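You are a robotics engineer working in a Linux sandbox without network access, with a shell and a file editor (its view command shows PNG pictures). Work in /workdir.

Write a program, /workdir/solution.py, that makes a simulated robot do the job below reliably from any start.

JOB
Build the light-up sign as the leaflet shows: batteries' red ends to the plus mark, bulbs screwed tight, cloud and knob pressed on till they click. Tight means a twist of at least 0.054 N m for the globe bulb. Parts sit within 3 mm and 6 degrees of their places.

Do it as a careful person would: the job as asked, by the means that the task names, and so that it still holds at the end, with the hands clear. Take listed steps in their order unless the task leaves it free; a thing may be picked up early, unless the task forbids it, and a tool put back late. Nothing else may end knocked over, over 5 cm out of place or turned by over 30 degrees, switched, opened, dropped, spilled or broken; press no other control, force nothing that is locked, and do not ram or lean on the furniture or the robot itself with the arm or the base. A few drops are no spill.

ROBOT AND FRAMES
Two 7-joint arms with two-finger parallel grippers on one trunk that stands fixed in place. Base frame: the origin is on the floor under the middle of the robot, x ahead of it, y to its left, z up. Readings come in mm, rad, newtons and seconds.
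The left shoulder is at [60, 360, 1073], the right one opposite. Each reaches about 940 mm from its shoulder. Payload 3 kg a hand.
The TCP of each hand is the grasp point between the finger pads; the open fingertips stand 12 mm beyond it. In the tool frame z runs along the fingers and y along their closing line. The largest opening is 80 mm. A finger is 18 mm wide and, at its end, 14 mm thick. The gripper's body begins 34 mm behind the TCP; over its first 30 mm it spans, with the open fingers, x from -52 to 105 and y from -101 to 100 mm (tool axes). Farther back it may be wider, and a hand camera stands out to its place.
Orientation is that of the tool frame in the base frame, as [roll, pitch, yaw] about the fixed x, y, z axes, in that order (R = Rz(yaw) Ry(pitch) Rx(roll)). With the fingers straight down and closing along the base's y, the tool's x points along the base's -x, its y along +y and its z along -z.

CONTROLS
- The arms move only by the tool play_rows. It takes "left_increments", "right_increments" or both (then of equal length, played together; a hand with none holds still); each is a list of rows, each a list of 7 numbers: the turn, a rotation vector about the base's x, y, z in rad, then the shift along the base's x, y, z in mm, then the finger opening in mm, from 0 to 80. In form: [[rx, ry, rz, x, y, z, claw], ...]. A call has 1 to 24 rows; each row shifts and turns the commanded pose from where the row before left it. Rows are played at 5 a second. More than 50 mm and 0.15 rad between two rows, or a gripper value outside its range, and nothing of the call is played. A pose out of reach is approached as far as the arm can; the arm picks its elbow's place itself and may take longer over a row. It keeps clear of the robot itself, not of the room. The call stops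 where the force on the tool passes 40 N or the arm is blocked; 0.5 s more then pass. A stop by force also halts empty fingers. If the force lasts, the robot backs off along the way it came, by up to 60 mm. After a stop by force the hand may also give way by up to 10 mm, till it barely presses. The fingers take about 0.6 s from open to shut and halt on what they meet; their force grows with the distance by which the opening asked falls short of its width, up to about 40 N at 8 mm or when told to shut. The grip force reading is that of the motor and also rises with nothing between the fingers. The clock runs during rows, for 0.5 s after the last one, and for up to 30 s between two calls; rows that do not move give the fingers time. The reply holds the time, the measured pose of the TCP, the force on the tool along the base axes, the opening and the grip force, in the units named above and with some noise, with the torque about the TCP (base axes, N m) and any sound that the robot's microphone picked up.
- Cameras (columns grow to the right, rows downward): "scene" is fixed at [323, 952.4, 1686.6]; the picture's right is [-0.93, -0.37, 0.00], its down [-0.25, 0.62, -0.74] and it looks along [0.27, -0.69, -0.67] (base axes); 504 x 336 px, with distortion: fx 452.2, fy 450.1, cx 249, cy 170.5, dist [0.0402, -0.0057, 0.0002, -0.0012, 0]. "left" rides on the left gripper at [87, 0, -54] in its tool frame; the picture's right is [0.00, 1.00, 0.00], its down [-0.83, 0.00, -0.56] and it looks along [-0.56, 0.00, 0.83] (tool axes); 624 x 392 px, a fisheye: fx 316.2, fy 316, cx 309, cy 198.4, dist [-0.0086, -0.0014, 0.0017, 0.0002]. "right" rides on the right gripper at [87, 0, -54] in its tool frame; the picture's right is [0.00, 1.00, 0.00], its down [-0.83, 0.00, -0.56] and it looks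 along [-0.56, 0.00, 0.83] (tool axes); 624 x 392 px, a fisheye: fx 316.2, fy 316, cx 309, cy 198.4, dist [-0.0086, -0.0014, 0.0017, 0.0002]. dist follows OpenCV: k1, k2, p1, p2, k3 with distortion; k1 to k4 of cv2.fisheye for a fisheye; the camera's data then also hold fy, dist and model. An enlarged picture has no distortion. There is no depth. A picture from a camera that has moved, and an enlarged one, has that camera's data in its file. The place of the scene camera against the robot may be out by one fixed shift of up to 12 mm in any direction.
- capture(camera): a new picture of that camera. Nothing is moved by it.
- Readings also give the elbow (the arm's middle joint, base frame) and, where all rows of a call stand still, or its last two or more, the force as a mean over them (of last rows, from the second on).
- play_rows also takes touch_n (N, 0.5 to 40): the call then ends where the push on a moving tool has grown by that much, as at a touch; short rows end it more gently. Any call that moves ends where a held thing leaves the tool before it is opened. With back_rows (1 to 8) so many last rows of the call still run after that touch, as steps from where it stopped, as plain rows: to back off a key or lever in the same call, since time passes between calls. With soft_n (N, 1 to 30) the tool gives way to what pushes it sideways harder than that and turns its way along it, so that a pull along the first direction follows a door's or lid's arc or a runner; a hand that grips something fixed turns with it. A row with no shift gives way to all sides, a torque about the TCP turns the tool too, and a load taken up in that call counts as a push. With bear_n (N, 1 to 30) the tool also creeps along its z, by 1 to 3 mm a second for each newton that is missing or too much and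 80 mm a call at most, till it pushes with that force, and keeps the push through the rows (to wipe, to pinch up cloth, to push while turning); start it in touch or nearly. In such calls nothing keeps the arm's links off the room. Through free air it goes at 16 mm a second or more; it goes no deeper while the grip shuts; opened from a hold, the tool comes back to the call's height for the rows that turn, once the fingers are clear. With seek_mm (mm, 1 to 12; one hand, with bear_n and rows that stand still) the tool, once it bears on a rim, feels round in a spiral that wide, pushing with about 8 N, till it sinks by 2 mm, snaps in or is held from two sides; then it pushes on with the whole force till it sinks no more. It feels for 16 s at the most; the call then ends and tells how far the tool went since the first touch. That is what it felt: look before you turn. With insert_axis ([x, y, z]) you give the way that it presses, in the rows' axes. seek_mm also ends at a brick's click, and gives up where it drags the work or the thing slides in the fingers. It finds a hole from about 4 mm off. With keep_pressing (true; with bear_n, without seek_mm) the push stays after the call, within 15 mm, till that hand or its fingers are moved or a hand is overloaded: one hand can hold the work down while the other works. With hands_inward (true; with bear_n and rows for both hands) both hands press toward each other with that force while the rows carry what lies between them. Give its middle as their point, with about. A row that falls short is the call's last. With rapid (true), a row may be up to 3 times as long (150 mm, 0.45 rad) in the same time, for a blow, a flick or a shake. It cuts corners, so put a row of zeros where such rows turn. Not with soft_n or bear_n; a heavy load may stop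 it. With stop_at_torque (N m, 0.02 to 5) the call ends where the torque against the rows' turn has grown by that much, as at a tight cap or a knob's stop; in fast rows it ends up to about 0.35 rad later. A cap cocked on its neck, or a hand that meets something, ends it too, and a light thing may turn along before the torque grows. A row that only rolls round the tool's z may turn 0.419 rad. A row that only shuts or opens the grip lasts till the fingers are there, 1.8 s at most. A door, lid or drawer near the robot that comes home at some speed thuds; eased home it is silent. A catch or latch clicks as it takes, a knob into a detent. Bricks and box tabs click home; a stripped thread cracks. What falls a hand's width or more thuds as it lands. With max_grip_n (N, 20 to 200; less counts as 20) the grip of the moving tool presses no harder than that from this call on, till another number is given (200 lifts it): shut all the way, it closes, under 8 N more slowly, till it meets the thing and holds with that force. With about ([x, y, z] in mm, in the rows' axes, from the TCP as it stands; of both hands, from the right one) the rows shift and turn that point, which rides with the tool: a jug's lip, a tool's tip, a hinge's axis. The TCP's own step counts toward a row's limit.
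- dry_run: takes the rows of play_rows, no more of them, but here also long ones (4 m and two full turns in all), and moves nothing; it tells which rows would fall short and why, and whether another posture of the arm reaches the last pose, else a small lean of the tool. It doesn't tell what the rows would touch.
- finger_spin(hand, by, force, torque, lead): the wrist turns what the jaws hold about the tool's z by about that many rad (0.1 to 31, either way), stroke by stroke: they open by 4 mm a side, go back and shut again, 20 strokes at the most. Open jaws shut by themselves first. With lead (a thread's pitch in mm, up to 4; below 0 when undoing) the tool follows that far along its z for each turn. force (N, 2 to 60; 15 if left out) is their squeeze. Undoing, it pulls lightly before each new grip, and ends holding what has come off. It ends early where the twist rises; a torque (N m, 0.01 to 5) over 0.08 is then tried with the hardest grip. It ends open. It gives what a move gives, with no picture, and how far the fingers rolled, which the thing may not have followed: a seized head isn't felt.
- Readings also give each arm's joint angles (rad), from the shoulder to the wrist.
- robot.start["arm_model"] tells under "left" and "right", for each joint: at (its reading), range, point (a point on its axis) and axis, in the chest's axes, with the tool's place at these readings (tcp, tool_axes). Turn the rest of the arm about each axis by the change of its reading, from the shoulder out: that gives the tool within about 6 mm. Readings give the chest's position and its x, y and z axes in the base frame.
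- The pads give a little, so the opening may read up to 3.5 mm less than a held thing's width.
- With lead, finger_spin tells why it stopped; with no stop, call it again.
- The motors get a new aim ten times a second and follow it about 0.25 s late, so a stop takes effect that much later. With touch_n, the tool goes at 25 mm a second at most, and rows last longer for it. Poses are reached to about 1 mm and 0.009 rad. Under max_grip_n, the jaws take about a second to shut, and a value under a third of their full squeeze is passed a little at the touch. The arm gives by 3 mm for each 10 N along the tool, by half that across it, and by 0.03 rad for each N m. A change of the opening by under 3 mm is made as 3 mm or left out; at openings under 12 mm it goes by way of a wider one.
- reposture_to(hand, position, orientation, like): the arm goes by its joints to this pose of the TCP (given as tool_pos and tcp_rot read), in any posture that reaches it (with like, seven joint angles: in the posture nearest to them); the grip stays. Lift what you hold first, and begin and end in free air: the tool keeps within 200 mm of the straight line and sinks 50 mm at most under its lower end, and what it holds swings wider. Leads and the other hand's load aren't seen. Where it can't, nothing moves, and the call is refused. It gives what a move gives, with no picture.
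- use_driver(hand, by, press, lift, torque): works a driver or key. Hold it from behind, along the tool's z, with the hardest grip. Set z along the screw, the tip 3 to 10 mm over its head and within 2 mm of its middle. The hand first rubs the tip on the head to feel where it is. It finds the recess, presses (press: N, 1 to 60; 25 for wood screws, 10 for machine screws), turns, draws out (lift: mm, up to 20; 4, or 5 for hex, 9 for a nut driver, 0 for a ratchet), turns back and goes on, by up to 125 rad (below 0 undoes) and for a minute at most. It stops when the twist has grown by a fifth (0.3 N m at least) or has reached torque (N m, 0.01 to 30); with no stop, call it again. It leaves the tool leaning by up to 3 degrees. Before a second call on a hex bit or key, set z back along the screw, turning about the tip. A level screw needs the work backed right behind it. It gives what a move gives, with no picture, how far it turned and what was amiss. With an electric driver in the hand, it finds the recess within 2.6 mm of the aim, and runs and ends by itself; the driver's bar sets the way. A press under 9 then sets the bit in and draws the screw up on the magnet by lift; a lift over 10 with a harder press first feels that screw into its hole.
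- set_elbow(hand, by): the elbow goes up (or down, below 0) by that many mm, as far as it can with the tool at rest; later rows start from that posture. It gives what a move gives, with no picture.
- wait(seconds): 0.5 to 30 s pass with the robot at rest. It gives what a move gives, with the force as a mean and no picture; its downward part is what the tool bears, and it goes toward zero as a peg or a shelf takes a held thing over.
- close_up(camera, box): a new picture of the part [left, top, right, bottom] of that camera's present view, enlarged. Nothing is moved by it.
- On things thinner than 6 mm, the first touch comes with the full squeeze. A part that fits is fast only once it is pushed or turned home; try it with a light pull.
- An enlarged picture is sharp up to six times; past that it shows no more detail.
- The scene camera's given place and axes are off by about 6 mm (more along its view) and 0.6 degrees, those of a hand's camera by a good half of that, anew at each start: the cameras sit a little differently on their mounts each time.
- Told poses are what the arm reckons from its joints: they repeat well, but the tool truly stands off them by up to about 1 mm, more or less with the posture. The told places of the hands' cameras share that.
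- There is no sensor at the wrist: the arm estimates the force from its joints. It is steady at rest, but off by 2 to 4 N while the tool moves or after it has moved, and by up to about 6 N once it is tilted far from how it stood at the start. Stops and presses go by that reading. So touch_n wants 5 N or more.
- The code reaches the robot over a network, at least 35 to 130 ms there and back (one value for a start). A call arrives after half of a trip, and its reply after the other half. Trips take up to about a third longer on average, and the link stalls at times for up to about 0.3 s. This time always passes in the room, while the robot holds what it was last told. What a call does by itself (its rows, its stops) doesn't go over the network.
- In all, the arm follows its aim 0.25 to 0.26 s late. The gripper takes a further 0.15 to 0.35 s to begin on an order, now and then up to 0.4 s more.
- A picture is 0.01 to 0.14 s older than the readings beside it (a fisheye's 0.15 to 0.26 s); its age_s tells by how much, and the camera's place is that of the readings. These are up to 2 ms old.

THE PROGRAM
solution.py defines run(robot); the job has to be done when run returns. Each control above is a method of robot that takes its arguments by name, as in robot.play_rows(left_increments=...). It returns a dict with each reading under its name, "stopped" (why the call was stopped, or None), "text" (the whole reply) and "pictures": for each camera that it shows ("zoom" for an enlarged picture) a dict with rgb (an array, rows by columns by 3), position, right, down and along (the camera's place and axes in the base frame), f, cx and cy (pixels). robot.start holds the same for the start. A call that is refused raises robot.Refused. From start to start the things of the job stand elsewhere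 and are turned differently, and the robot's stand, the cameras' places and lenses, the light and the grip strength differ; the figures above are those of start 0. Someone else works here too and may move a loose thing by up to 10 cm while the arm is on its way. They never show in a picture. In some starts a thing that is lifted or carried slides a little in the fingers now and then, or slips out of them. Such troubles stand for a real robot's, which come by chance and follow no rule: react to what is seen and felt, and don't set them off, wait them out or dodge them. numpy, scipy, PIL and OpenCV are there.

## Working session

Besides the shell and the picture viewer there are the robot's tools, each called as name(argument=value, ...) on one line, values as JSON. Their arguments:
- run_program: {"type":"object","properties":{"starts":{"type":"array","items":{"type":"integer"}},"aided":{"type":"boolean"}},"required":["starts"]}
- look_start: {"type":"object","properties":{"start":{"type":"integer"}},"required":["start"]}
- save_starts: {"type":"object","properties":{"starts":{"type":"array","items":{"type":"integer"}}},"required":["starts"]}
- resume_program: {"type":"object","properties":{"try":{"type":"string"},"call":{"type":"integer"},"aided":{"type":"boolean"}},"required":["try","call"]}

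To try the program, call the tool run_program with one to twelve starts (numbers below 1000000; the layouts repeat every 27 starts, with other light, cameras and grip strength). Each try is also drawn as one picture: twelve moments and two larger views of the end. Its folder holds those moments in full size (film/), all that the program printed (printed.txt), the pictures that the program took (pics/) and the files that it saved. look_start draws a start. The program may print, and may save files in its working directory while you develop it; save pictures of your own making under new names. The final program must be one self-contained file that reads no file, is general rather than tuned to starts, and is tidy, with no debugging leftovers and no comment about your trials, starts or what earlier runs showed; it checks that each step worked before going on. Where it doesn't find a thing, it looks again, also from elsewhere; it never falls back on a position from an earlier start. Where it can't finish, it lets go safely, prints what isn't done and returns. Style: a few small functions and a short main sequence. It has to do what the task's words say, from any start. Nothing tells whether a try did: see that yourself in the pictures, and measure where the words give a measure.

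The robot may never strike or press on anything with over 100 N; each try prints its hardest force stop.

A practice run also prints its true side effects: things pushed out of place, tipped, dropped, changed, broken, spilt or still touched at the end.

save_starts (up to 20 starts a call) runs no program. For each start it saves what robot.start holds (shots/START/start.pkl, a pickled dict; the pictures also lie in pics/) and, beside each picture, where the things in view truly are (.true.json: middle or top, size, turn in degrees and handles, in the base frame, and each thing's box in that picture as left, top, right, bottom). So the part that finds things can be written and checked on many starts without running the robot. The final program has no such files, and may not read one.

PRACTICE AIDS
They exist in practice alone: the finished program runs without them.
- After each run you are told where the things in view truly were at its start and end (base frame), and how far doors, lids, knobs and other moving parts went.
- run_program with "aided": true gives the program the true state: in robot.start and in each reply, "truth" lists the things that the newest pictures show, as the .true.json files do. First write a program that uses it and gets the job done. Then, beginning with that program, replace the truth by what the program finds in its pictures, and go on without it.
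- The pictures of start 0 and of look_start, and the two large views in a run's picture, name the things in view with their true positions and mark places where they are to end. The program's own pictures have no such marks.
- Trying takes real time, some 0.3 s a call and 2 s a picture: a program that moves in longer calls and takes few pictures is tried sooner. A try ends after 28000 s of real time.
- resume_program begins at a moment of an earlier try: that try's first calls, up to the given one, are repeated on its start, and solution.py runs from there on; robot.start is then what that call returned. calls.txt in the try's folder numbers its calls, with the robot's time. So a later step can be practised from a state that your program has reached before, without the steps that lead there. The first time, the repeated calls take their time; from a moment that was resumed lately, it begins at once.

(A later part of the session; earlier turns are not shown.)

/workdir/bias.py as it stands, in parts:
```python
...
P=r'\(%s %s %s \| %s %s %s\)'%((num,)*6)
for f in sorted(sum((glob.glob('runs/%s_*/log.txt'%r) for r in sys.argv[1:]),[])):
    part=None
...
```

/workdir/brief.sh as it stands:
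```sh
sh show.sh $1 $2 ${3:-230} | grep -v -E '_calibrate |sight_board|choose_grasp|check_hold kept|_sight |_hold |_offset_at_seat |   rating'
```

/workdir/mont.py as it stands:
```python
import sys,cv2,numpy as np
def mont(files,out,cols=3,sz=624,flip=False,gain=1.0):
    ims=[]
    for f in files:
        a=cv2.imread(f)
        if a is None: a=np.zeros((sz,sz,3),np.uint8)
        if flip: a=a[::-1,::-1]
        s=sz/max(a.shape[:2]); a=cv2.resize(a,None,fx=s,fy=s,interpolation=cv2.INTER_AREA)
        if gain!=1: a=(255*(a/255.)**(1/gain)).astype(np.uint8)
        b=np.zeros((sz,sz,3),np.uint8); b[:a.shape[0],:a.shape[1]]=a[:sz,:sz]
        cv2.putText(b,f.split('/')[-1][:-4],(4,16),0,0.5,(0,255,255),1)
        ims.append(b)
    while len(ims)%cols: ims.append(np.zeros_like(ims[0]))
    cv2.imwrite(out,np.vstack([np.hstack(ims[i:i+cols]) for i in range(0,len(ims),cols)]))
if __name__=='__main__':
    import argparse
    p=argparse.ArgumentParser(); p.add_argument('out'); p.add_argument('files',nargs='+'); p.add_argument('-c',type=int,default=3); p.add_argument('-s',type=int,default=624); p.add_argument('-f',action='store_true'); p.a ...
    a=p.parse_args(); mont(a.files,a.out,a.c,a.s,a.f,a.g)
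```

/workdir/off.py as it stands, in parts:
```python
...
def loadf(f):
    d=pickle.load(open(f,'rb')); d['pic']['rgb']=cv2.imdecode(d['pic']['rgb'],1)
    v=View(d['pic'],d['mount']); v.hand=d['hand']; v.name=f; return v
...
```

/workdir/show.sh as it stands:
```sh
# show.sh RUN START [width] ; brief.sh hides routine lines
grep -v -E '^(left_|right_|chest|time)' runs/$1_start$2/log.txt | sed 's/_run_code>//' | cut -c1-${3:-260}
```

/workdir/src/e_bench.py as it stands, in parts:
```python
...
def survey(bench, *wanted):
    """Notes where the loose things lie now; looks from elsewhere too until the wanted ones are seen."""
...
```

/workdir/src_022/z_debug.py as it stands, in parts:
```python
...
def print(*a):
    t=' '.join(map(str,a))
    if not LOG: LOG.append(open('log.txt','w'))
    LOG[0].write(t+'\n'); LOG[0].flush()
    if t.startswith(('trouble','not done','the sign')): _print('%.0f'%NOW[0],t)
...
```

```bash
cd /workdir && python3 mont.py /tmp/m.png runs/025_start164/022_hold.jpg runs/025_start164/023_survey.jpg runs/025_start164/024_sight.jpg runs/025_start164/034_sight.jpg -c 2 -s 620; sh brief.sh 025 170 200 | grep -v -E 'press|insert|take|shut_on|offset|sight ' | cut -c1-200 | head -70
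```

```text
6.1 survey board(808 73 -96) holder(710 -137 97) rest(620 41 100) star(748 331 58) cloud(595 185 -74) moon(627 286 -121) knob(634 -36 0) battery(600 38 -79) [9.7s]
32.3 calibrate (array([ 3.45, -0.39, -3.87,  0.33, -0.27,  0.  ]), np.float64(739.1274875979243)) [1.3s]
38.7 survey board(805 73 -96) holder(705 -139 97) rest(616 42 100) star(745 333 58) cloud(592 186 -74) moon(624 289 -121) knob(630 -37 0) battery(596 39 -79) [7.3s]
47.6 survey board(805 73 -96) holder(704 -138 97) rest(616 42 100) star(745 333 58) cloud(591 186 -74) moon(624 289 -121) knob(630 -37 0) battery(596 39 -79) [1.1s]
47.6 best_stand board (805.4 73.0 739.1 | 0.0 0.0 -95.9) -> (799.4 73.0 739.1 | 0.0 0.0 -95.9) cost 0.0 [0.1s]
68.2 survey board(800 73 -96) holder(704 -139 97) rest(616 42 100) star(745 333 58) cloud(592 187 -74) moon(624 289 -122) knob(632 -39 1) battery(596 39 -79) [1.1s]
109.4 survey board(800 74 -96) holder(704 -138 97) rest(615 42 99) star(745 333 58) cloud(591 187 -75) moon(624 289 -116) knob(630 -37 0) battery(637 47 -79) [1.8s]
153.3 survey board(802 74 -96) holder(705 -138 97) rest(615 42 99) star(745 333 58) cloud(591 187 -75) moon(624 289 -121) knob(633 -39 0) [1.4s]
201.2 survey board(802 72 -96) holder(704 -138 97) rest(615 42 99) star(745 333 58) moon(624 289 -122) knob(630 -36 0) [4.0s]
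201.2 best_stand board (801.8 71.9 739.1 | 0.0 0.0 -95.8) -> (759.8 101.9 739.1 | 0.0 0.0 -90.8) cost 29.7 [0.2s]
225.9 survey board(759 99 -92) holder(705 -139 97) rest(615 42 99) star(745 333 58) moon(624 289 -117) knob(633 -39 0) [1.2s]
276.4 survey board(759 98 -92) holder(704 -138 97) rest(810 36 86) star(745 333 58) knob(630 -37 0) [1.4s]
313.2 survey board(759 98 -92) holder(705 -138 97) rest(809 34 89) knob(633 -39 0) [3.3s]
313.2 best_stand board (759.2 97.6 739.1 | 0.0 0.0 -91.8) -> (753.2 217.6 739.1 | 0.0 0.0 -91.8) cost 0.0 [0.3s]
342.1 survey board(753 207 -93) holder(705 -138 97) rest(802 146 89) knob(630 -36 0) [1.3s]
   451.4 fit_part>screw (800.3 264.8 785.1 | -0.8 0.4 -97.5) F[ 0.6 -1.   0.1] op 36.2: fingers rolled: 15.307 / strokes: 7 / stopped: the twist at the wrist rose to the torque asked for
   464.2 fit_part>screw (800.3 265.1 785.1 | -0.8 0.5 -112.0) F[-0.9 -0.1  0.3] op 36.2: fingers rolled: 0.192 / strokes: 2 / stopped: the twist at the wrist rose to the torque asked for
471.8 survey board(753 207 -93) holder(704 -139 98) rest(802 146 87) knob(633 -39 1) [1.2s]
   580.1 fit_part>screw (766.5 315.4 785.7 | -0.3 -0.7 -94.3) F[ 0.  -0.1  0. ] op 37.1: fingers rolled: 15.289 / strokes: 7 / stopped: the twist at the wrist rose to the torque asked for
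   592.7 fit_part>screw (766.6 315.8 785.7 | -0.3 -0.9 -107.3) F[-0.8 -0.8  0.2] op 36.2: fingers rolled: 0.035 / strokes: 2 / stopped: the twist at the wrist rose to the torque asked for
600.1 survey board(752 208 -92) holder(705 -139 98) rest(801 148 89) knob(630 -36 0) [0.7s]
600.1 best_stand bulb holder (704.8 -139.4 739.1 | 0.0 0.0 97.7) -> (744.8 -79.4 739.1 | 0.0 0.0 157.7) cost 838.1 [0.2s]
632.1 survey board(752 208 -92) holder(745 -77 158) rest(802 148 88) knob(633 -39 0) [3.2s]
   742.5 fit_part>screw (761.2 221.1 785.2 | 0.2 -0.1 -103.9) F[-0.8  0.5 -0.2] op 37.1: fingers rolled: 14.853 / strokes: 7 / stopped: the twist at the wrist rose to the torque asked for
   755.0 fit_part>screw (761.4 221.4 785.2 | 0.1 -0.1 -117.3) F[0.  0.  1.1] op 36.2: fingers rolled: 0.035 / strokes: 2 / stopped: the twist at the wrist rose to the torque asked for
768.2 survey board(751 209 -92) holder(745 -78 158) rest(800 149 88) knob(632 -39 0) [3.2s]
768.2 best_stand bulb holder (745.5 -77.5 739.1 | 0.0 0.0 157.9) -> (785.5 -77.5 739.1 | 0.0 0.0 147.9) cost 458.0 [0.1s]
   785.3 slide>feel>move (776.2 -77.3 757.6 | 0.0 -0.2 -119.6) F[-2.7 -0.2  2.8] op 35.8: right hand out of reach, approached as far as the arm can: row 7 (row 7: joint 7 at its end (1 is at the shoul
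   786.1 slide>feel>move (776.3 -77.8 757.6 | -0.0 -0.2 -119.7) F[-2.1  1.1  2.9] op 35.8: right hand out of reach, approached as far as the arm can: row 1 (row 1: joint 7 at its end (1 is at the shou
797.1 survey board(750 209 -92) holder(774 -78 151) rest(800 150 86) knob(630 -36 0) [0.9s]
   911.1 fit_part>screw (705.9 300.6 786.2 | 1.1 0.5 -92.8) F[0.1 0.3 0.2] op 37.8: fingers rolled: 15.045 / strokes: 7 / stopped: the twist at the wrist rose to the torque asked for
   923.9 fit_part>screw (705.4 299.6 785.9 | 0.8 0.4 -105.3) F[ 0.1 -0.8  0.3] op 37.8: fingers rolled: 0.035 / strokes: 2 / stopped: the twist at the wrist rose to the torque asked for
931.3 survey board(749 210 -92) holder(775 -79 151) rest(800 153 86) knob(633 -39 0) [3.0s]
931.3 best_stand bulb holder (774.7 -79.1 739.1 | 0.0 0.0 150.5) -> (814.7 -79.1 739.1 | 0.0 0.0 160.5) cost 257.3 [0.1s]
   950.4 slide>feel>move (807.6 -81.2 758.3 | 0.1 -0.0 69.2) F[-2.9  0.5  1.5] op 35.8: right hand out of reach, approached as far as the arm can: row 9 (row 9: the arm is stretched; short by 4.0 mm a
   951.4 slide>feel>move (809.4 -80.7 758.7 | -0.4 -0.2 70.2) F[-2.6 -1.3  1.8] op 35.8: right hand out of reach, approached as far as the arm can: row 2 (row 2: the arm is stretched; short by 6.0 mm 
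   952.3 slide>feel>move (809.0 -80.2 758.9 | -0.0 -0.5 70.4) F[-1.3  0.6  1.5] op 35.8: right hand out of reach, approached as far as the arm can: row 2 (row 2: the arm is stretched; short by 5.0 mm 
965.1 survey board(749 210 -92) holder(809 -81 160) rest(798 150 89) knob(630 -36 0) [3.6s]
   1080.6 fit_part>screw (703.0 241.4 785.8 | 0.8 0.1 -96.9) F[-0.1  0.   1.1] op 37.1: fingers rolled: 15.027 / strokes: 7 / stopped: the twist at the wrist rose to the torque asked for
   1093.7 fit_part>screw (703.0 241.4 785.8 | 0.8 0.1 -108.8) F[-0.9 -0.8  1. ] op 36.2: fingers rolled: 0.035 / strokes: 2 / stopped: the twist at the wrist rose to the torque asked for
1101.1 survey board(748 210 -91) holder(810 -79 160) rest(798 149 90) knob(633 -39 1) [1.0s]
1147.0 survey board(748 210 -91) holder(810 -80 160) rest(798 151 89) [3.3s]
1147.0 best_stand bulb holder (809.9 -79.6 739.1 | 0.0 0.0 160.2) -> (705.7 -141.6 739.1 | 0.0 0.0 97.0) cost 0.0 [0.0s]
   1162.4 slide>feel>move (808.4 -80.0 767.6 | 0.1 0.1 -109.9) F[ 2.4 -0.4  2.4] op 52.8: right hand out of reach, approached as far as the arm can: row 17 (row 17: joint 2, 7 at its end (1 is at the 
   1164.3 slide>feel>move (808.2 -80.6 758.5 | 0.3 0.2 -109.8) F[ 2.2 -0.4  2.5] op 52.8: right hand out of reach, approached as far as the arm can: row 1 (row 1: joint 7 at its end (1 is at the shoul
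   1167.6 slide>feel>move (790.8 -90.4 758.1 | 0.2 0.2 -119.2) F[1.3 0.3 1.6] op 35.8: right hand out of reach, approached as far as the arm can: row 5 (row 5: joint 2, 7 at its end (1 is at the shoul
   1169.6 slide>feel>move (782.9 -95.2 759.0 | 0.5 0.7 -121.8) F[ 0.4 -1.2  0.9] op 35.8: right hand out of reach, approached as far as the arm can: row 2 (row 2: joint 7 at its end (1 is at the shoul
   1170.4 slide>feel>move (782.0 -95.6 758.7 | 0.4 0.7 -122.3) F[-0.7 -1.   0.7] op 35.8: right hand out of reach, approached as far as the arm can: row 1 (row 1: joint 7 at its end (1 is at the shoul
1183.0 survey board(748 209 -91) holder(782 -94 148) rest(799 151 86) [1.0s]
trouble: the bulb holder is not back in its place
1185.8 survey board(748 210 -91) holder(782 -95 148) rest(799 149 89) [2.9s]
1185.8 best_stand bulb holder (781.8 -94.5 739.1 | 0.0 0.0 148.3) -> (705.5 -142.0 739.1 | 0.0 0.0 97.2) cost 0.0 [0.0s]
1218.7 survey board(749 210 -91) holder(705 -143 97) rest(799 152 86) [3.4s]
1223.6 survey board(748 209 -91) holder(704 -143 97) rest(799 151 89) [1.0s]
1223.6 best_stand board (748.1 209.3 739.1 | 0.0 0.0 -91.4) -> (802.5 72.8 739.1 | 0.0 0.0 -94.3) cost 0.0 [0.1s]
1250.5 survey board(801 75 -94) holder(705 -142 97) rest(616 42 100) [1.0s]
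the sign is built
```

View /tmp/m.png

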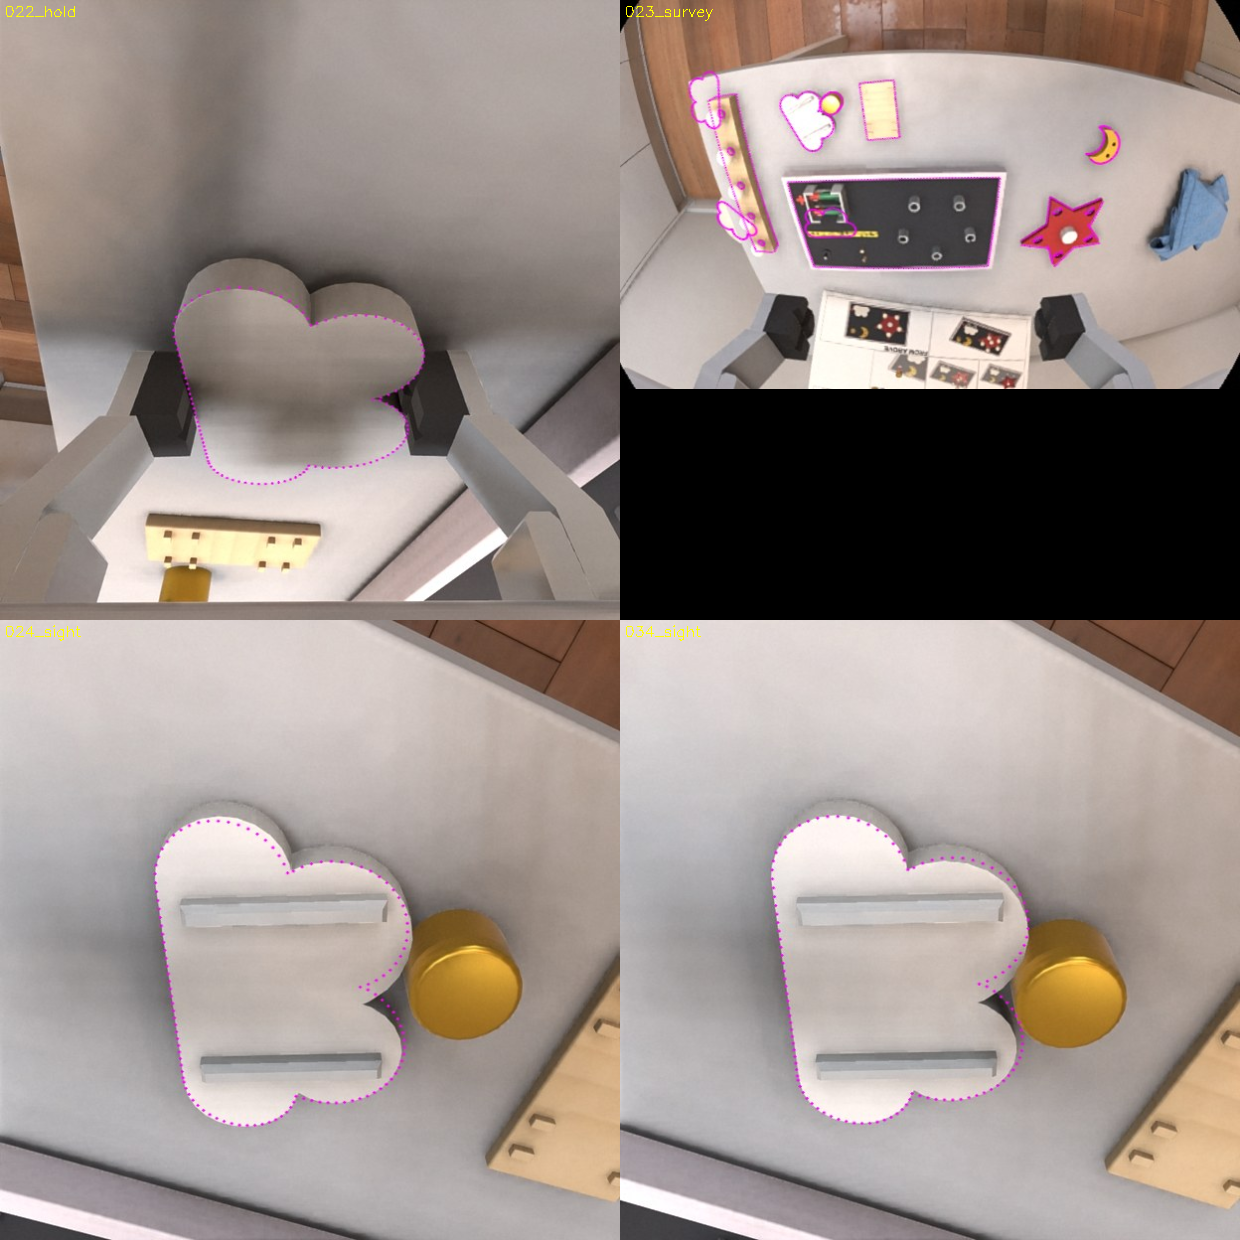

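```bash
cd /workdir && for f in runs/*/log.txt; do case $f in runs/023*|runs/024*) continue;; esac; awk -v F=$f '/ take [a-z]+ hold/{t=$1;p=$3} /left the tool|SLID|has turned in|slipped out of the fingers/{ if ($0 !~ /trouble: the part slipped/) print F, p, t, "|", substr($0,1,120)}' $f; done | sed 's#runs/##; s#/log.txt##' | cut -c1-170; ls -d runs/*/ | wc -l; grep -l "the sign is built\|not done" runs/*/printed.txt | sed 's#runs/##; s#_.*##' | uniq -c | tr '\n' ';'
```

```text
016_start29 cloud 135.8 |    137.3 insert>travel>move (597.1 211.8 822.6 | 0.1 -0.0 -76.1) F[ 0.   0.1 -0.5] op 40.2: stopped in row 5 (left hand)
016_start35 bulb 327.2 | 332.8 check_hold SLID (0.0 0.2 -1.7 | -0.2 0.1 -0.0) [0.1s]
016_start35 bulb 747.4 | 754.1 check_hold SLID (0.0 0.1 -2.7 | -0.0 0.5 -0.0) [0.1s]
016_start38 star 273.2 |    274.9 insert>travel>move (784.2 344.6 830.3 | -0.2 -0.0 -61.0) F[-0.7  0.1  0. ] op 0.0: stopped in row 5 (left hand)
016_start40 bulb 694.8 | 701.0 check_hold SLID (0.0 0.1 -2.4 | 0.2 0.5 0.0) [0.1s]
016_start54 moon 239.2 | 244.5 check_hold SLID (0.0 -0.4 -1.4 | -0.9 2.8 -1.6) [0.1s]
016_start54 bulb 483.6 | 489.4 check_hold SLID (0.0 -0.4 -3.3 | 0.2 0.7 -0.0) [0.1s]
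017_start37 moon 270.1 | 275.2 check_hold SLID (0.0 -0.2 -1.5 | 0.2 5.2 -1.9) [0.1s]
018_start64 star 254.3 |    255.7 carry>travel>move (783.8 338.2 820.8 | 0.2 32.0 -94.2) F[-0.3 -0.2  0.9] op 0.0: stopped in row 5 (left hand): 
019_start115 moon 253.9 |    258.4 insert>travel>move (754.7 131.9 862.9 | 0.2 0.1 -3.2) F[-0.4  1.3  0.6] op 0.0: stopped in row 8 (left hand): t
019_start121 moon 242.6 | 247.4 check_hold SLID (0.0 -0.4 -0.8 | 0.7 2.9 -2.1) [0.1s]
019_start121 star 280.4 |    282.2 insert>travel>move (799.4 380.0 843.3 | -0.0 -0.3 -63.9) F[-0.4  0.7  0.2] op 0.0: stopped in row 6 (left hand)
020_start135 battery 131.3 | 135.6 check_hold SLID (0.9 0.2 -0.9 | -0.1 -3.2 0.1) [0.1s]
020_start135 cloud 278.1 |    335.3 put_back>feel>move (614.2 162.8 766.6 | -0.3 -0.2 -60.9) F[-2.  -0.1  0.3] op 6.2: stopped in row 18 (left hand
021_start136 moon 200.8 |    246.2 put_back>travel>move (687.7 240.3 846.0 | 0.2 -0.0 -82.9) F[ 0.3 -1.7  0.3] op 0.0: stopped in row 6 (left hand
021_start136 moon 304.6 |    353.1 put_back>feel>move (623.5 369.1 764.6 | 0.2 11.8 151.7) F[ 0.8 -1.9 -0.8] op 0.0: stopped in row 19 (left hand)
021_start137 moon 145.3 |    146.8 insert>travel>move (640.4 386.7 807.8 | -0.2 -0.0 -17.1) F[ 0.1 -0.5 -0.2] op 0.0: stopped in row 5 (left hand)
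021_start139 moon 126.3 |    176.2 put_back>travel>move (709.5 188.2 838.6 | 0.3 -0.0 -93.5) F[-1.7  0.6 -0.9] op 0.0: stopped in row 5 (left hand
021_start139 moon 337.9 |    369.7 put_back>travel>move (772.5 206.5 830.4 | -0.2 -0.3 -117.9) F[-0.9 -0.3 -1.3] op 0.0: stopped in row 5 (left ha
021_start141 moon 211.4 |    370.2 put_back>travel>move (686.8 220.9 842.3 | -0.4 25.0 -14.1) F[-0.7 -0.6 -1.6] op 0.0: stopped in row 5 (left han
021_start144 moon 354.1 |    396.0 put_back>travel>move (771.0 106.5 844.8 | 0.2 12.2 166.1) F[-1.3  0.7  1.2] op 0.0: stopped in row 5 (left hand
021_start144 star 701.5 | 736.8 check_hold SLID (0.0 0.4 3.3 | 0.1 0.1 -7.7) [0.1s]
022_start139 moon 123.0 |    127.0 insert>travel>move (763.1 152.0 862.1 | -0.1 0.2 -6.0) F[-1.4  1.5 -1.4] op 0.0: stopped in row 7 (left hand): 
022_start139 moon 196.6 | 201.9 check_hold SLID (0.0 0.2 -4.8 | -0.7 -0.3 1.4) [0.1s]
025_start163 moon 209.0 | 214.4 check_hold SLID (0.0 -0.1 -0.3 | 0.6 -0.4 -3.0) [0.1s]
025_start164 cloud 144.8 |    149.2 place>insert>travel (716.0 0.0 864.8 | 0.2 0.3 -88.5) F[-1.6 -0.3 -1.2] op 40.2: stopped in row 1 (left hand): 
025_start166 cloud 156.6 | 161.4 check_hold SLID (0.0 -0.0 -2.6 | -0.2 -0.3 -0.1) [0.1s]
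025_start166 star 309.9 | 314.2 check_hold SLID (0.0 -0.2 -2.9 | -0.5 0.4 -2.1) [0.1s]
025_start166 knob 1090.4 | 1094.9 check_hold SLID (0.0 -0.3 -2.0 | 0.1 1.3 -0.0) [0.1s]
025_start170 cloud 165.1 | 169.8 check_hold SLID (0.0 0.1 -4.8 | -0.3 -0.0 -0.1) [0.1s]
025_start170 moon 240.7 | 247.4 check_hold SLID (0.0 -0.0 -0.4 | 0.5 -0.5 -3.6) [0.1s]
025_start170 bulb 810.3 | 817.3 check_hold SLID (0.0 -0.3 -1.6 | -0.3 -1.3 0.0) [0.1s]
025_start171 moon 319.4 | 332.1 check_hold SLID (0.0 0.3 -0.5 | 0.6 0.2 -3.3) [0.1s]
104
      3 013;      6 014;     12 016;      6 017;      7 018;     12 019;      6 020;      8 021;      5 022;     12 025;
```

```bash
cd /workdir && sh show.sh 025 170 200 | grep -E 'ratings' | head -14; ls runs/025_start170/*survey.jpg | xargs -n1 basename | tr '\n' ' '; cat off.py; for f in runs/025*/log.txt runs/019*/log.txt; do echo -n "$f "; grep -o 'rest([0-9]* -\?[0-9]*' $f | sed 's/rest(//' | awk '{printf "%d,%d\n", int($1/25+.5)*25, int($2/25+.5)*25}' | sort | uniq -c | tr '\n' ' ' | tr -s ' '; echo; done
```

```text
   ratings board 0.75 holder 0.49 rest 0.50 star 0.70 cloud 0.75 moon 0.78 knob 0.55 battery 0.70
   ratings board 0.88 holder 0.48 rest 0.46 star 0.70 cloud 0.67 moon 0.78 knob 0.73 battery 0.70
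   ratings board 0.87 holder 0.48 rest 0.46 star 0.72 cloud 0.64 moon 0.78 knob 0.80 battery 0.70
   ratings board 0.88 holder 0.48 rest 0.50 star 0.71 cloud 0.73 moon 0.78 knob 0.76 battery 0.70
   ratings board 0.88 holder 0.48 rest 0.46 star 0.71 cloud 0.71 moon 0.76 knob 0.81 battery 0.69
   ratings board 0.87 holder 0.48 rest 0.32 star 0.71 cloud 0.68 moon 0.77 knob 0.73
   ratings board 0.85 holder 0.47 rest 0.36 star 0.71 moon 0.77 knob 0.70
   ratings board 0.88 holder 0.48 rest 0.42 star 0.72 moon 0.77 knob 0.80
   ratings board 0.86 holder 0.48 rest 0.42 star 0.72 knob 0.77
   ratings board 0.85 holder 0.45 rest 0.46 knob 0.79
   ratings board 0.88 holder 0.46 rest 0.49 knob 0.79
   ratings board 0.83 holder 0.47 rest 0.47 knob 0.74
   ratings board 0.82 holder 0.51 rest 0.48 knob 0.68
   ratings board 0.83 holder 0.45 rest 0.49 knob 0.80
001_survey.jpg 007_survey.jpg 008_survey.jpg 010_survey.jpg 016_survey.jpg 022_survey.jpg 028_survey.jpg 030_survey.jpg 036_survey.jpg 042_survey.jpg 044_survey.jpg 051_survey.jpg 058_survey.jpg 059_survey.jpg 066_survey.jpg 067_survey.jpg 068_survey.jpg 075_survey.jpg 076_survey.jpg 083_survey.jpg 089_survey.jpg 090_survey.jpg 091_survey.jpg 092_survey.jpg 093_survey.jpg 095_survey.jpg """offline helpers: loads solution without the debug tail"""
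import pickle, glob, numpy as np, cv2, sys, types
src=''.join(open('/workdir/src/'+f).read() for f in sorted(__import__('os').listdir('/workdir/src')) if f[0] in 'abcdefgh' and f.endswith('.py'))
S=types.ModuleType('S'); sys.modules['S']=S; exec(compile(src,'S','exec'),S.__dict__)
from S import *
np.set_printoptions(precision=2, suppress=True, linewidth=200)
def pp(p): return '(%.1f %.1f %.1f | %.1f %.1f %.1f)'%(*place_of(p), *rotvec_of(turn(z=-yaw_of(p))@p)[:2], yaw_of(p))
def load(run,n):
    f=glob.glob('/workdir/runs/%s*/%03d_*.pkl'%(run,n))[0]
    return loadf(f)
def loadf(f):
    d=pickle.load(open(f,'rb')); d['pic']['rgb']=cv2.imdecode(d['pic']['rgb'],1)
    v=View(d['pic'],d['mount']); v.hand=d['hand']; v.name=f; return v
def draw(v,items,out=None,scale=1):
    im=cv2.resize(v.picture['rgb'][:,:,::-1],None,fx=scale,fy=scale,interpolation=cv2.INTER_CUBIC)
    for shape,pose in items:
        for u in v.project(apply(pose,outline_in(v,shape,pose)[0])):
            u=(u+.5)*scale-.5
            if abs(u).max()<4000: cv2.circle(im,(int(u[0]*16),int(u[1]*16)),12,(255,0,255),-1,cv2.LINE_AA,4)
    if out: cv2.imwrite(out,im)
    return im
runs/025_start162/log.txt  23 625,50 
runs/025_start163/log.txt  20 600,25 
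runs/025_start164/log.txt  11 600,75 
runs/025_start165/log.txt  21 600,100 
runs/025_start166/log.txt  3 600,50 21 625,50 
runs/025_start167/log.txt  8 600,100 12 600,125 
runs/025_start168/log.txt  22 625,100 
runs/025_start169/log.txt  21 600,50 
runs/025_start170/log.txt  9 625,50 14 800,150 2 800,25 
runs/025_start171/log.txt  4 600,100 5 625,100 13 625,75 5 775,50 2 800,25 
runs/025_start172/log.txt  17 600,100 3 625,100 
runs/025_start173/log.txt  24 625,50 
runs/019_start108/log.txt  21 625,50 
runs/019_start109/log.txt  22 600,25 
runs/019_start110/log.txt  20 600,75 
runs/019_start111/log.txt  25 600,100 
runs/019_start112/log.txt  4 600,50 18 625,50 
runs/019_start113/log.txt  21 600,100 
runs/019_start114/log.txt  22 625,100 
runs/019_start115/log.txt  15 600,50 
runs/019_start116/log.txt  22 625,50 
runs/019_start117/log.txt  22 625,100 1 625,75 
runs/019_start120/log.txt  22 600,125 
runs/019_start121/log.txt  23 625,75 
```

```bash
cd /workdir && python3 - <<'EOF'
from off import *
ims=[]
for run,n in (('025_start170',22),('025_start170',36),('025_start171',22),('025_start171',51)):
    fs=sorted(glob.glob('/workdir/runs/%s/*survey.jpg'%run)); f=min(fs,key=lambda f:abs(int(f.split('/')[-1][:3])-n))
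    a=cv2.imread(f); b=loadf(f[:-3]+'pkl').picture['rgb'][:,:,::-1]
    ims.append(np.hstack([cv2.resize(x[20:300,90:400],None,fx=2,fy=2,interpolation=cv2.INTER_CUBIC) for x in (a,b)]))
cv2.imwrite('/tmp/m.png',np.vstack(ims[1:4:2]))
EOF
```

```text
(no output)
```

View /tmp/m.png

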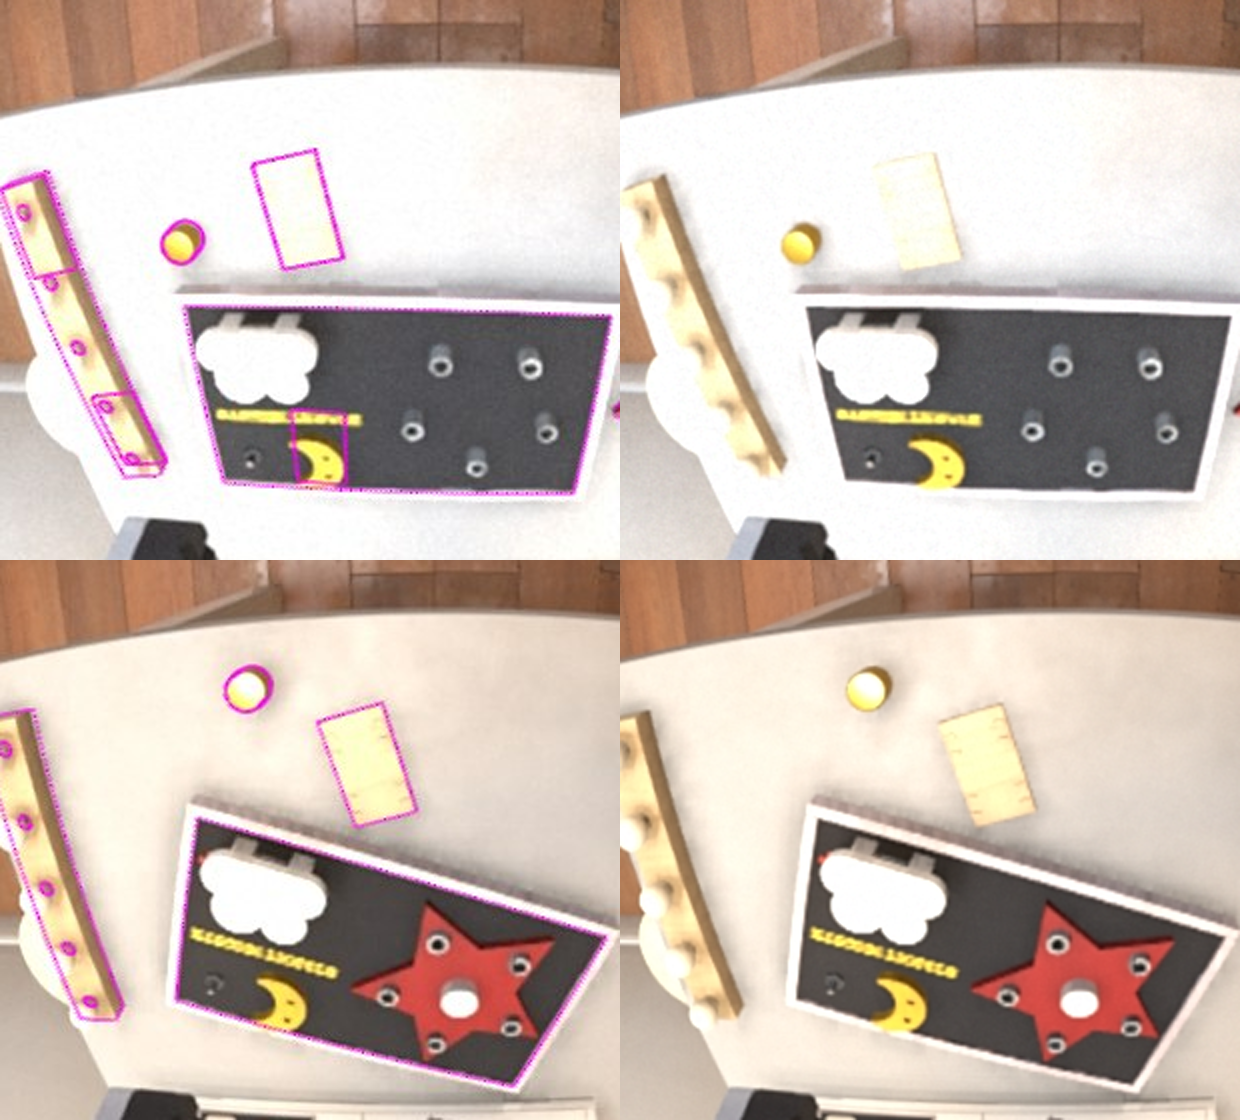

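```bash
cd /workdir && python3 - <<'EOF'
import glob,re,collections,numpy as np
R=collections.defaultdict(list)
for f in sorted(glob.glob('runs/0*/log.txt')):
    ls=[l for l in open(f) if l.startswith('   ratings')]
    if len(ls)<2: continue
    d=collections.defaultdict(list)
    for i,l in enumerate(ls):
        for k,v in re.findall(r'(\w+) (\d\.\d+)',l): d[k].append(float(v))
    for k in d: R[k].append((d[k][1] if len(d[k])>1 else 9,min(d[k]),f[5:-8]))
for k,v in R.items():
    print(k,len(v),'fresh:',[(a,n[-3:]) for a,b,n in sorted(v)[:6]],'median',np.median([a for a,b,n in v]))
    print('     least:',[(b,n[-3:]) for a,b,n in sorted(v,key=lambda t:t[1])[:6]])
EOF
sh show.sh 025 171 170 | grep -E 'survey|ratings' | sed -n '17,44p' | cut -c1-130; ls shots | tr '\n' ' '
```

```text
board 73 fresh: [(0.83, '165'), (0.84, '143'), (0.85, '147'), (0.85, '147'), (0.85, 't54'), (0.85, '135')] median 0.87
     least: [(0.45, '140'), (0.47, '114'), (0.47, '145'), (0.57, '147'), (0.6, '146'), (0.61, 't59')]
holder 73 fresh: [(0.39, '166'), (0.41, '147'), (0.42, '113'), (0.43, 't86'), (0.44, 't40'), (0.44, 't40')] median 0.49
     least: [(0.25, '140'), (0.25, '171'), (0.29, 't37'), (0.3, 't37'), (0.31, '109'), (0.31, '170')]
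rest 73 fresh: [(0.46, '170'), (0.49, 't34'), (0.5, '164'), (0.5, 't35'), (0.5, '142'), (0.5, 't38')] median 0.52
     least: [(0.32, '170'), (0.41, '171'), (0.48, '164'), (0.49, 't34'), (0.49, 't35'), (0.49, 't62')]
star 73 fresh: [(0.57, '140'), (0.6, 't40'), (0.6, 't40'), (0.6, 't33'), (0.6, '121'), (0.61, '148')] median 0.65
     least: [(0.21, '139'), (0.21, '146'), (0.25, '147'), (0.33, 't86'), (0.36, '145'), (0.4, '139')]
cloud 73 fresh: [(0.67, '170'), (0.75, '171'), (0.76, '135'), (0.76, 't59'), (0.76, '147'), (0.76, '163')] median 0.78
     least: [(0.36, 't60'), (0.37, '142'), (0.39, '135'), (0.39, '138'), (0.51, '140'), (0.52, '164')]
moon 73 fresh: [(0.66, 't40'), (0.68, 't40'), (0.68, '109'), (0.73, '111'), (0.74, 't34'), (0.74, 't33')] median 0.8
     least: [(0.21, '142'), (0.46, '115'), (0.49, '136'), (0.54, '146'), (0.57, '141'), (0.58, 't83')]
knob 73 fresh: [(0.39, '146'), (0.47, 't81'), (0.48, 't81'), (0.51, '116'), (0.52, 't35'), (0.52, 't62')] median 0.72
     least: [(0.39, '146'), (0.47, 't81'), (0.48, 't81'), (0.51, '111'), (0.51, '116'), (0.52, 't35')]
battery 73 fresh: [(0.63, 't81'), (0.64, '146'), (0.64, 't40'), (0.64, '140'), (0.65, 't81'), (0.66, 't40')] median 0.7
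     least: [(0.37, '143'), (0.55, 't81'), (0.57, 't60'), (0.59, 't81'), (0.6, '142'), (0.61, '146')]
258.7 survey board(767 93 -103) holder(695 -159 90) rest(622 87 105) star(806 316 64) moon(698 318 -141) knob(568 20 0) [0.8s]
   ratings board 0.90 holder 0.49 rest 0.53 star 0.70 moon 0.78 knob 0.61
283.1 survey board(767 94 -103) holder(695 -159 90) rest(622 87 104) star(806 316 64) moon(692 318 -141) knob(568 20 0) [1.0s]
   ratings board 0.90 holder 0.49 rest 0.50 star 0.69 moon 0.78 knob 0.60
307.0 survey board(768 86 -106) holder(695 -158 90) rest(622 87 105) star(806 316 64) moon(693 319 -141) knob(568 20 0) [0.9s]
   ratings board 0.89 holder 0.49 rest 0.54 star 0.69 moon 0.78 knob 0.62
353.7 survey board(768 85 -105) holder(695 -159 90) rest(622 87 105) star(806 316 64) knob(568 20 0) [0.6s]
   ratings board 0.87 holder 0.51 rest 0.57 star 0.69 knob 0.66
389.1 survey board(768 85 -105) holder(695 -159 90) rest(622 87 105) knob(568 19 0) [0.6s]
   ratings board 0.87 holder 0.49 rest 0.53 knob 0.63
411.7 survey board(770 85 -109) holder(695 -159 90) rest(622 87 105) knob(568 20 0) [0.6s]
   ratings board 0.89 holder 0.52 rest 0.55 knob 0.62
572.5 survey board(769 87 -109) holder(694 -160 91) rest(622 87 105) knob(568 20 0) [0.6s]
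   ratings board 0.83 holder 0.46 rest 0.52 knob 0.62
595.8 survey board(776 85 -113) holder(695 -160 91) rest(622 87 105) knob(568 20 0) [0.7s]
   ratings board 0.85 holder 0.46 rest 0.50 knob 0.63
724.4 survey board(775 86 -112) holder(695 -160 91) rest(622 87 105) knob(568 20 0) [3.0s]
   ratings board 0.83 holder 0.41 rest 0.48 knob 0.59
750.2 survey board(781 97 -117) holder(694 -160 91) rest(621 88 105) knob(568 20 0) [3.2s]
   ratings board 0.80 holder 0.39 rest 0.43 knob 0.59
802.6 survey board(781 97 -117) holder(653 -158 131) rest(802 23 63) knob(568 20 0) [8.7s]
   ratings board 0.79 holder 0.47 rest 0.43 knob 0.62
946.9 survey board(780 98 -117) holder(654 -157 130) rest(802 23 66) knob(568 20 0) [10.9s]
   ratings board 0.80 holder 0.38 rest 0.51 knob 0.61
969.4 survey board(761 116 -118) holder(654 -157 130) rest(780 41 67) knob(568 19 0) [2.7s]
   ratings board 0.77 holder 0.25 rest 0.47 knob 0.61
1018.4 survey board(761 116 -118) holder(692 -158 120) rest(781 42 66) knob(568 20 0) [9.1s]
   ratings board 0.79 holder 0.55 rest 0.48 knob 0.60
0 1 10 11 12 13 2 3 4 5 6 7 8 9 
```

```bash
cd /workdir && sh show.sh 025 171 175 | grep -E 'best_stand|choose_grasp|trouble|out of reach|make_room' | sed 's/ 739\.[0-9] | 0.0 0.0//g; s/ 740\.[0-9] | 0.0 0.0//g' | cut -c1-175; grep -h -c "out of reach" runs/025*/log.txt | tr '\n' ' '
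```

```text
46.6 choose_grasp battery room 36 (602.8 82.1 759.1 | 0.0 0.0 -75.6) roll -4 short 0 seat (734.1 -24.3 771.5 | 0.0 0.0 -89.6) short 0 [0.0s]
90.7 choose_grasp battery room 9 (643.9 93.7 759.1 | 0.0 0.0 -75.7) roll -6 short 0 seat (709.5 -23.2 771.5 | 0.0 0.0 -89.8) short 0 [0.0s]
136.2 choose_grasp cloud room 30 (603.7 182.0 756.2 | 0.0 0.0 -91.1) roll -28 short 0 seat (722.0 -20.4 786.5 | 0.0 0.0 -89.5) short 0 [0.0s]
185.5 best_stand board (771.3 65.0 -89.7) -> (765.3 95.0 -99.7) cost 30.4 [0.2s]
207.5 choose_grasp moon room 74 (619.9 276.7 753.9 | 0.0 12.0 148.4) roll -158 short 0 seat (806.8 33.3 767.9 | 0.0 12.0 170.2) short 0 [0.0s]
trouble: the moon is not well in the fingers
234.8 best_stand board (767.0 93.6 -99.8) -> (767.0 83.6 -109.8) cost 26.9 [0.2s]
258.7 choose_grasp moon room 2 (707.2 327.9 753.9 | 0.0 12.0 128.8) roll 177 short 0 seat (804.3 31.3 767.9 | 0.0 12.0 167.0) short 0 [0.0s]
264.6 best_stand moon (698.1 318.7 -141.1) -> (688.1 318.7 -141.1) cost 0.0 [0.0s]
   272.8 make_room>feel>move (707.9 328.3 762.4 | -0.3 -0.0 128.9) F[0.5 1.4 1.2] op 0.0: stopped in row 18 (left hand): TOUCH
   273.9 make_room>feel>move (707.6 328.4 762.4 | 0.0 0.2 128.9) F[1.1 0.3 0.3] op 0.0: stopped in row 2 (left hand): TOUCH
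276.5 make_room (688.1 318.7 -141.1) [0.0s]
trouble: the moon lay too close to something
283.1 best_stand board (767.3 93.7 -103.0) -> (767.3 73.7 -113.0) cost 28.1 [0.2s]
307.0 choose_grasp moon room 4 (702.7 329.7 753.9 | 0.0 12.0 129.0) roll 177 short 0 seat (802.5 21.9 767.9 | -0.0 12.0 164.5) short 0 [0.0s]
353.7 choose_grasp star room 46 (806.1 315.7 761.7 | 0.0 0.0 -25.8) roll 23 short 0 seat (778.7 144.8 775.7 | 0.0 0.0 -51.5) short 0 [0.0s]
389.1 best_stand board (768.4 85.2 -105.5) -> (768.4 75.2 -115.5) cost 27.7 [0.3s]
411.7 choose_grasp bulb room 121 (585.0 -159.1 776.2 | -0.0 10.0 -90.1) roll -0 short 0 seat (830.9 126.3 787.4 | -0.0 10.0 -139.3) short 0 [0.1s]
   449.4 screw>feel>move (830.8 128.4 800.9 | -0.1 -0.1 3.0) F[0.9 1.7 2. ] op 35.3: left hand out of reach, approached as far as the arm can: row 10 (row 10: the arm is stret
   450.4 screw>feel>move (829.9 128.8 797.1 | -0.1 -0.1 3.5) F[ 0.5  0.7 -0.8] op 35.3: left hand out of reach, approached as far as the arm can: row 2 (row 2: the arm is stre
   451.4 screw>feel>move (830.4 128.4 794.1 | -0.1 -0.2 3.5) F[ 2.2  0.9 -0.1] op 35.3: left hand out of reach, approached as far as the arm can: row 2 (row 2: the arm is stre
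   454.0 fit_part>screw>centre (830.2 128.4 793.2 | -0.1 -0.2 3.0) F[1.  1.7 0.3] op 35.3: left hand out of reach, approached as far as the arm can: row 1 (row 1: the arm is s
   456.8 fit_part>screw>centre (830.4 128.2 793.6 | -0.1 -0.2 3.0) F[-0.3  2.1 -0.4] op 35.3: left hand out of reach, approached as far as the arm can: row 1 (row 1: the arm i
572.5 best_stand board (768.9 87.2 -108.5) -> (774.9 77.2 -118.5) cost 26.4 [0.3s]
595.8 choose_grasp bulb room 108 (639.7 -160.9 774.7 | 0.0 0.0 -89.2) roll -2 short 0 seat (827.1 180.6 785.9 | 0.0 0.0 -52.9) short 0 [0.1s]
724.4 best_stand board (775.3 86.4 -112.4) -> (781.3 96.4 -117.4) cost 25.0 [0.3s]
750.2 best_stand bulb holder (694.0 -160.1 90.9) -> (654.0 -160.1 130.9) cost 21.9 [0.2s]
802.6 choose_grasp bulb room 107 (653.4 -158.1 774.7 | 0.0 0.0 -79.4) roll 7 short 0 seat (795.3 103.4 785.9 | 0.0 0.0 -57.2) short 0 [0.1s]
946.9 best_stand board (780.0 97.7 -116.8) -> (762.0 117.7 -116.8) cost 0.0 [0.1s]
969.4 best_stand bulb holder (653.9 -157.0 130.5) -> (693.9 -157.0 120.5) cost 1187.0 [0.1s]
1018.4 choose_grasp bulb room 44 (737.7 -129.9 777.7 | 0.0 20.0 -179.6) roll -99 short 0 seat (762.0 215.2 788.9 | -0.0 20.0 -57.8) short 0 [0.1s]
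1153.6 best_stand bulb holder (692.6 -158.5 120.2) -> (732.6 -148.5 140.2) cost 797.4 [0.1s]
1185.6 choose_grasp bulb room 19 (801.8 -63.4 777.7 | 0.0 20.0 155.1) roll -130 short 5 seat (734.0 163.0 788.9 | -0.0 20.0 -72.6) short 0 [0.1s]
1320.2 choose_grasp knob room 10 (568.0 19.7 757.2 | 0.0 0.0 -74.8) roll 4 short 0 seat (753.5 -8.4 774.5 | 0.0 0.0 -72.2) short 0 [0.0s]
1368.5 best_stand bulb holder (732.9 -148.1 140.1) -> (695.8 -160.5 90.7) cost 0.0 [0.0s]
1406.2 best_stand board (759.2 115.8 -117.2) -> (765.3 68.1 -87.5) cost 0.0 [0.0s]
0 0 0 0 0 0 0 0 10 5 0 0 
```

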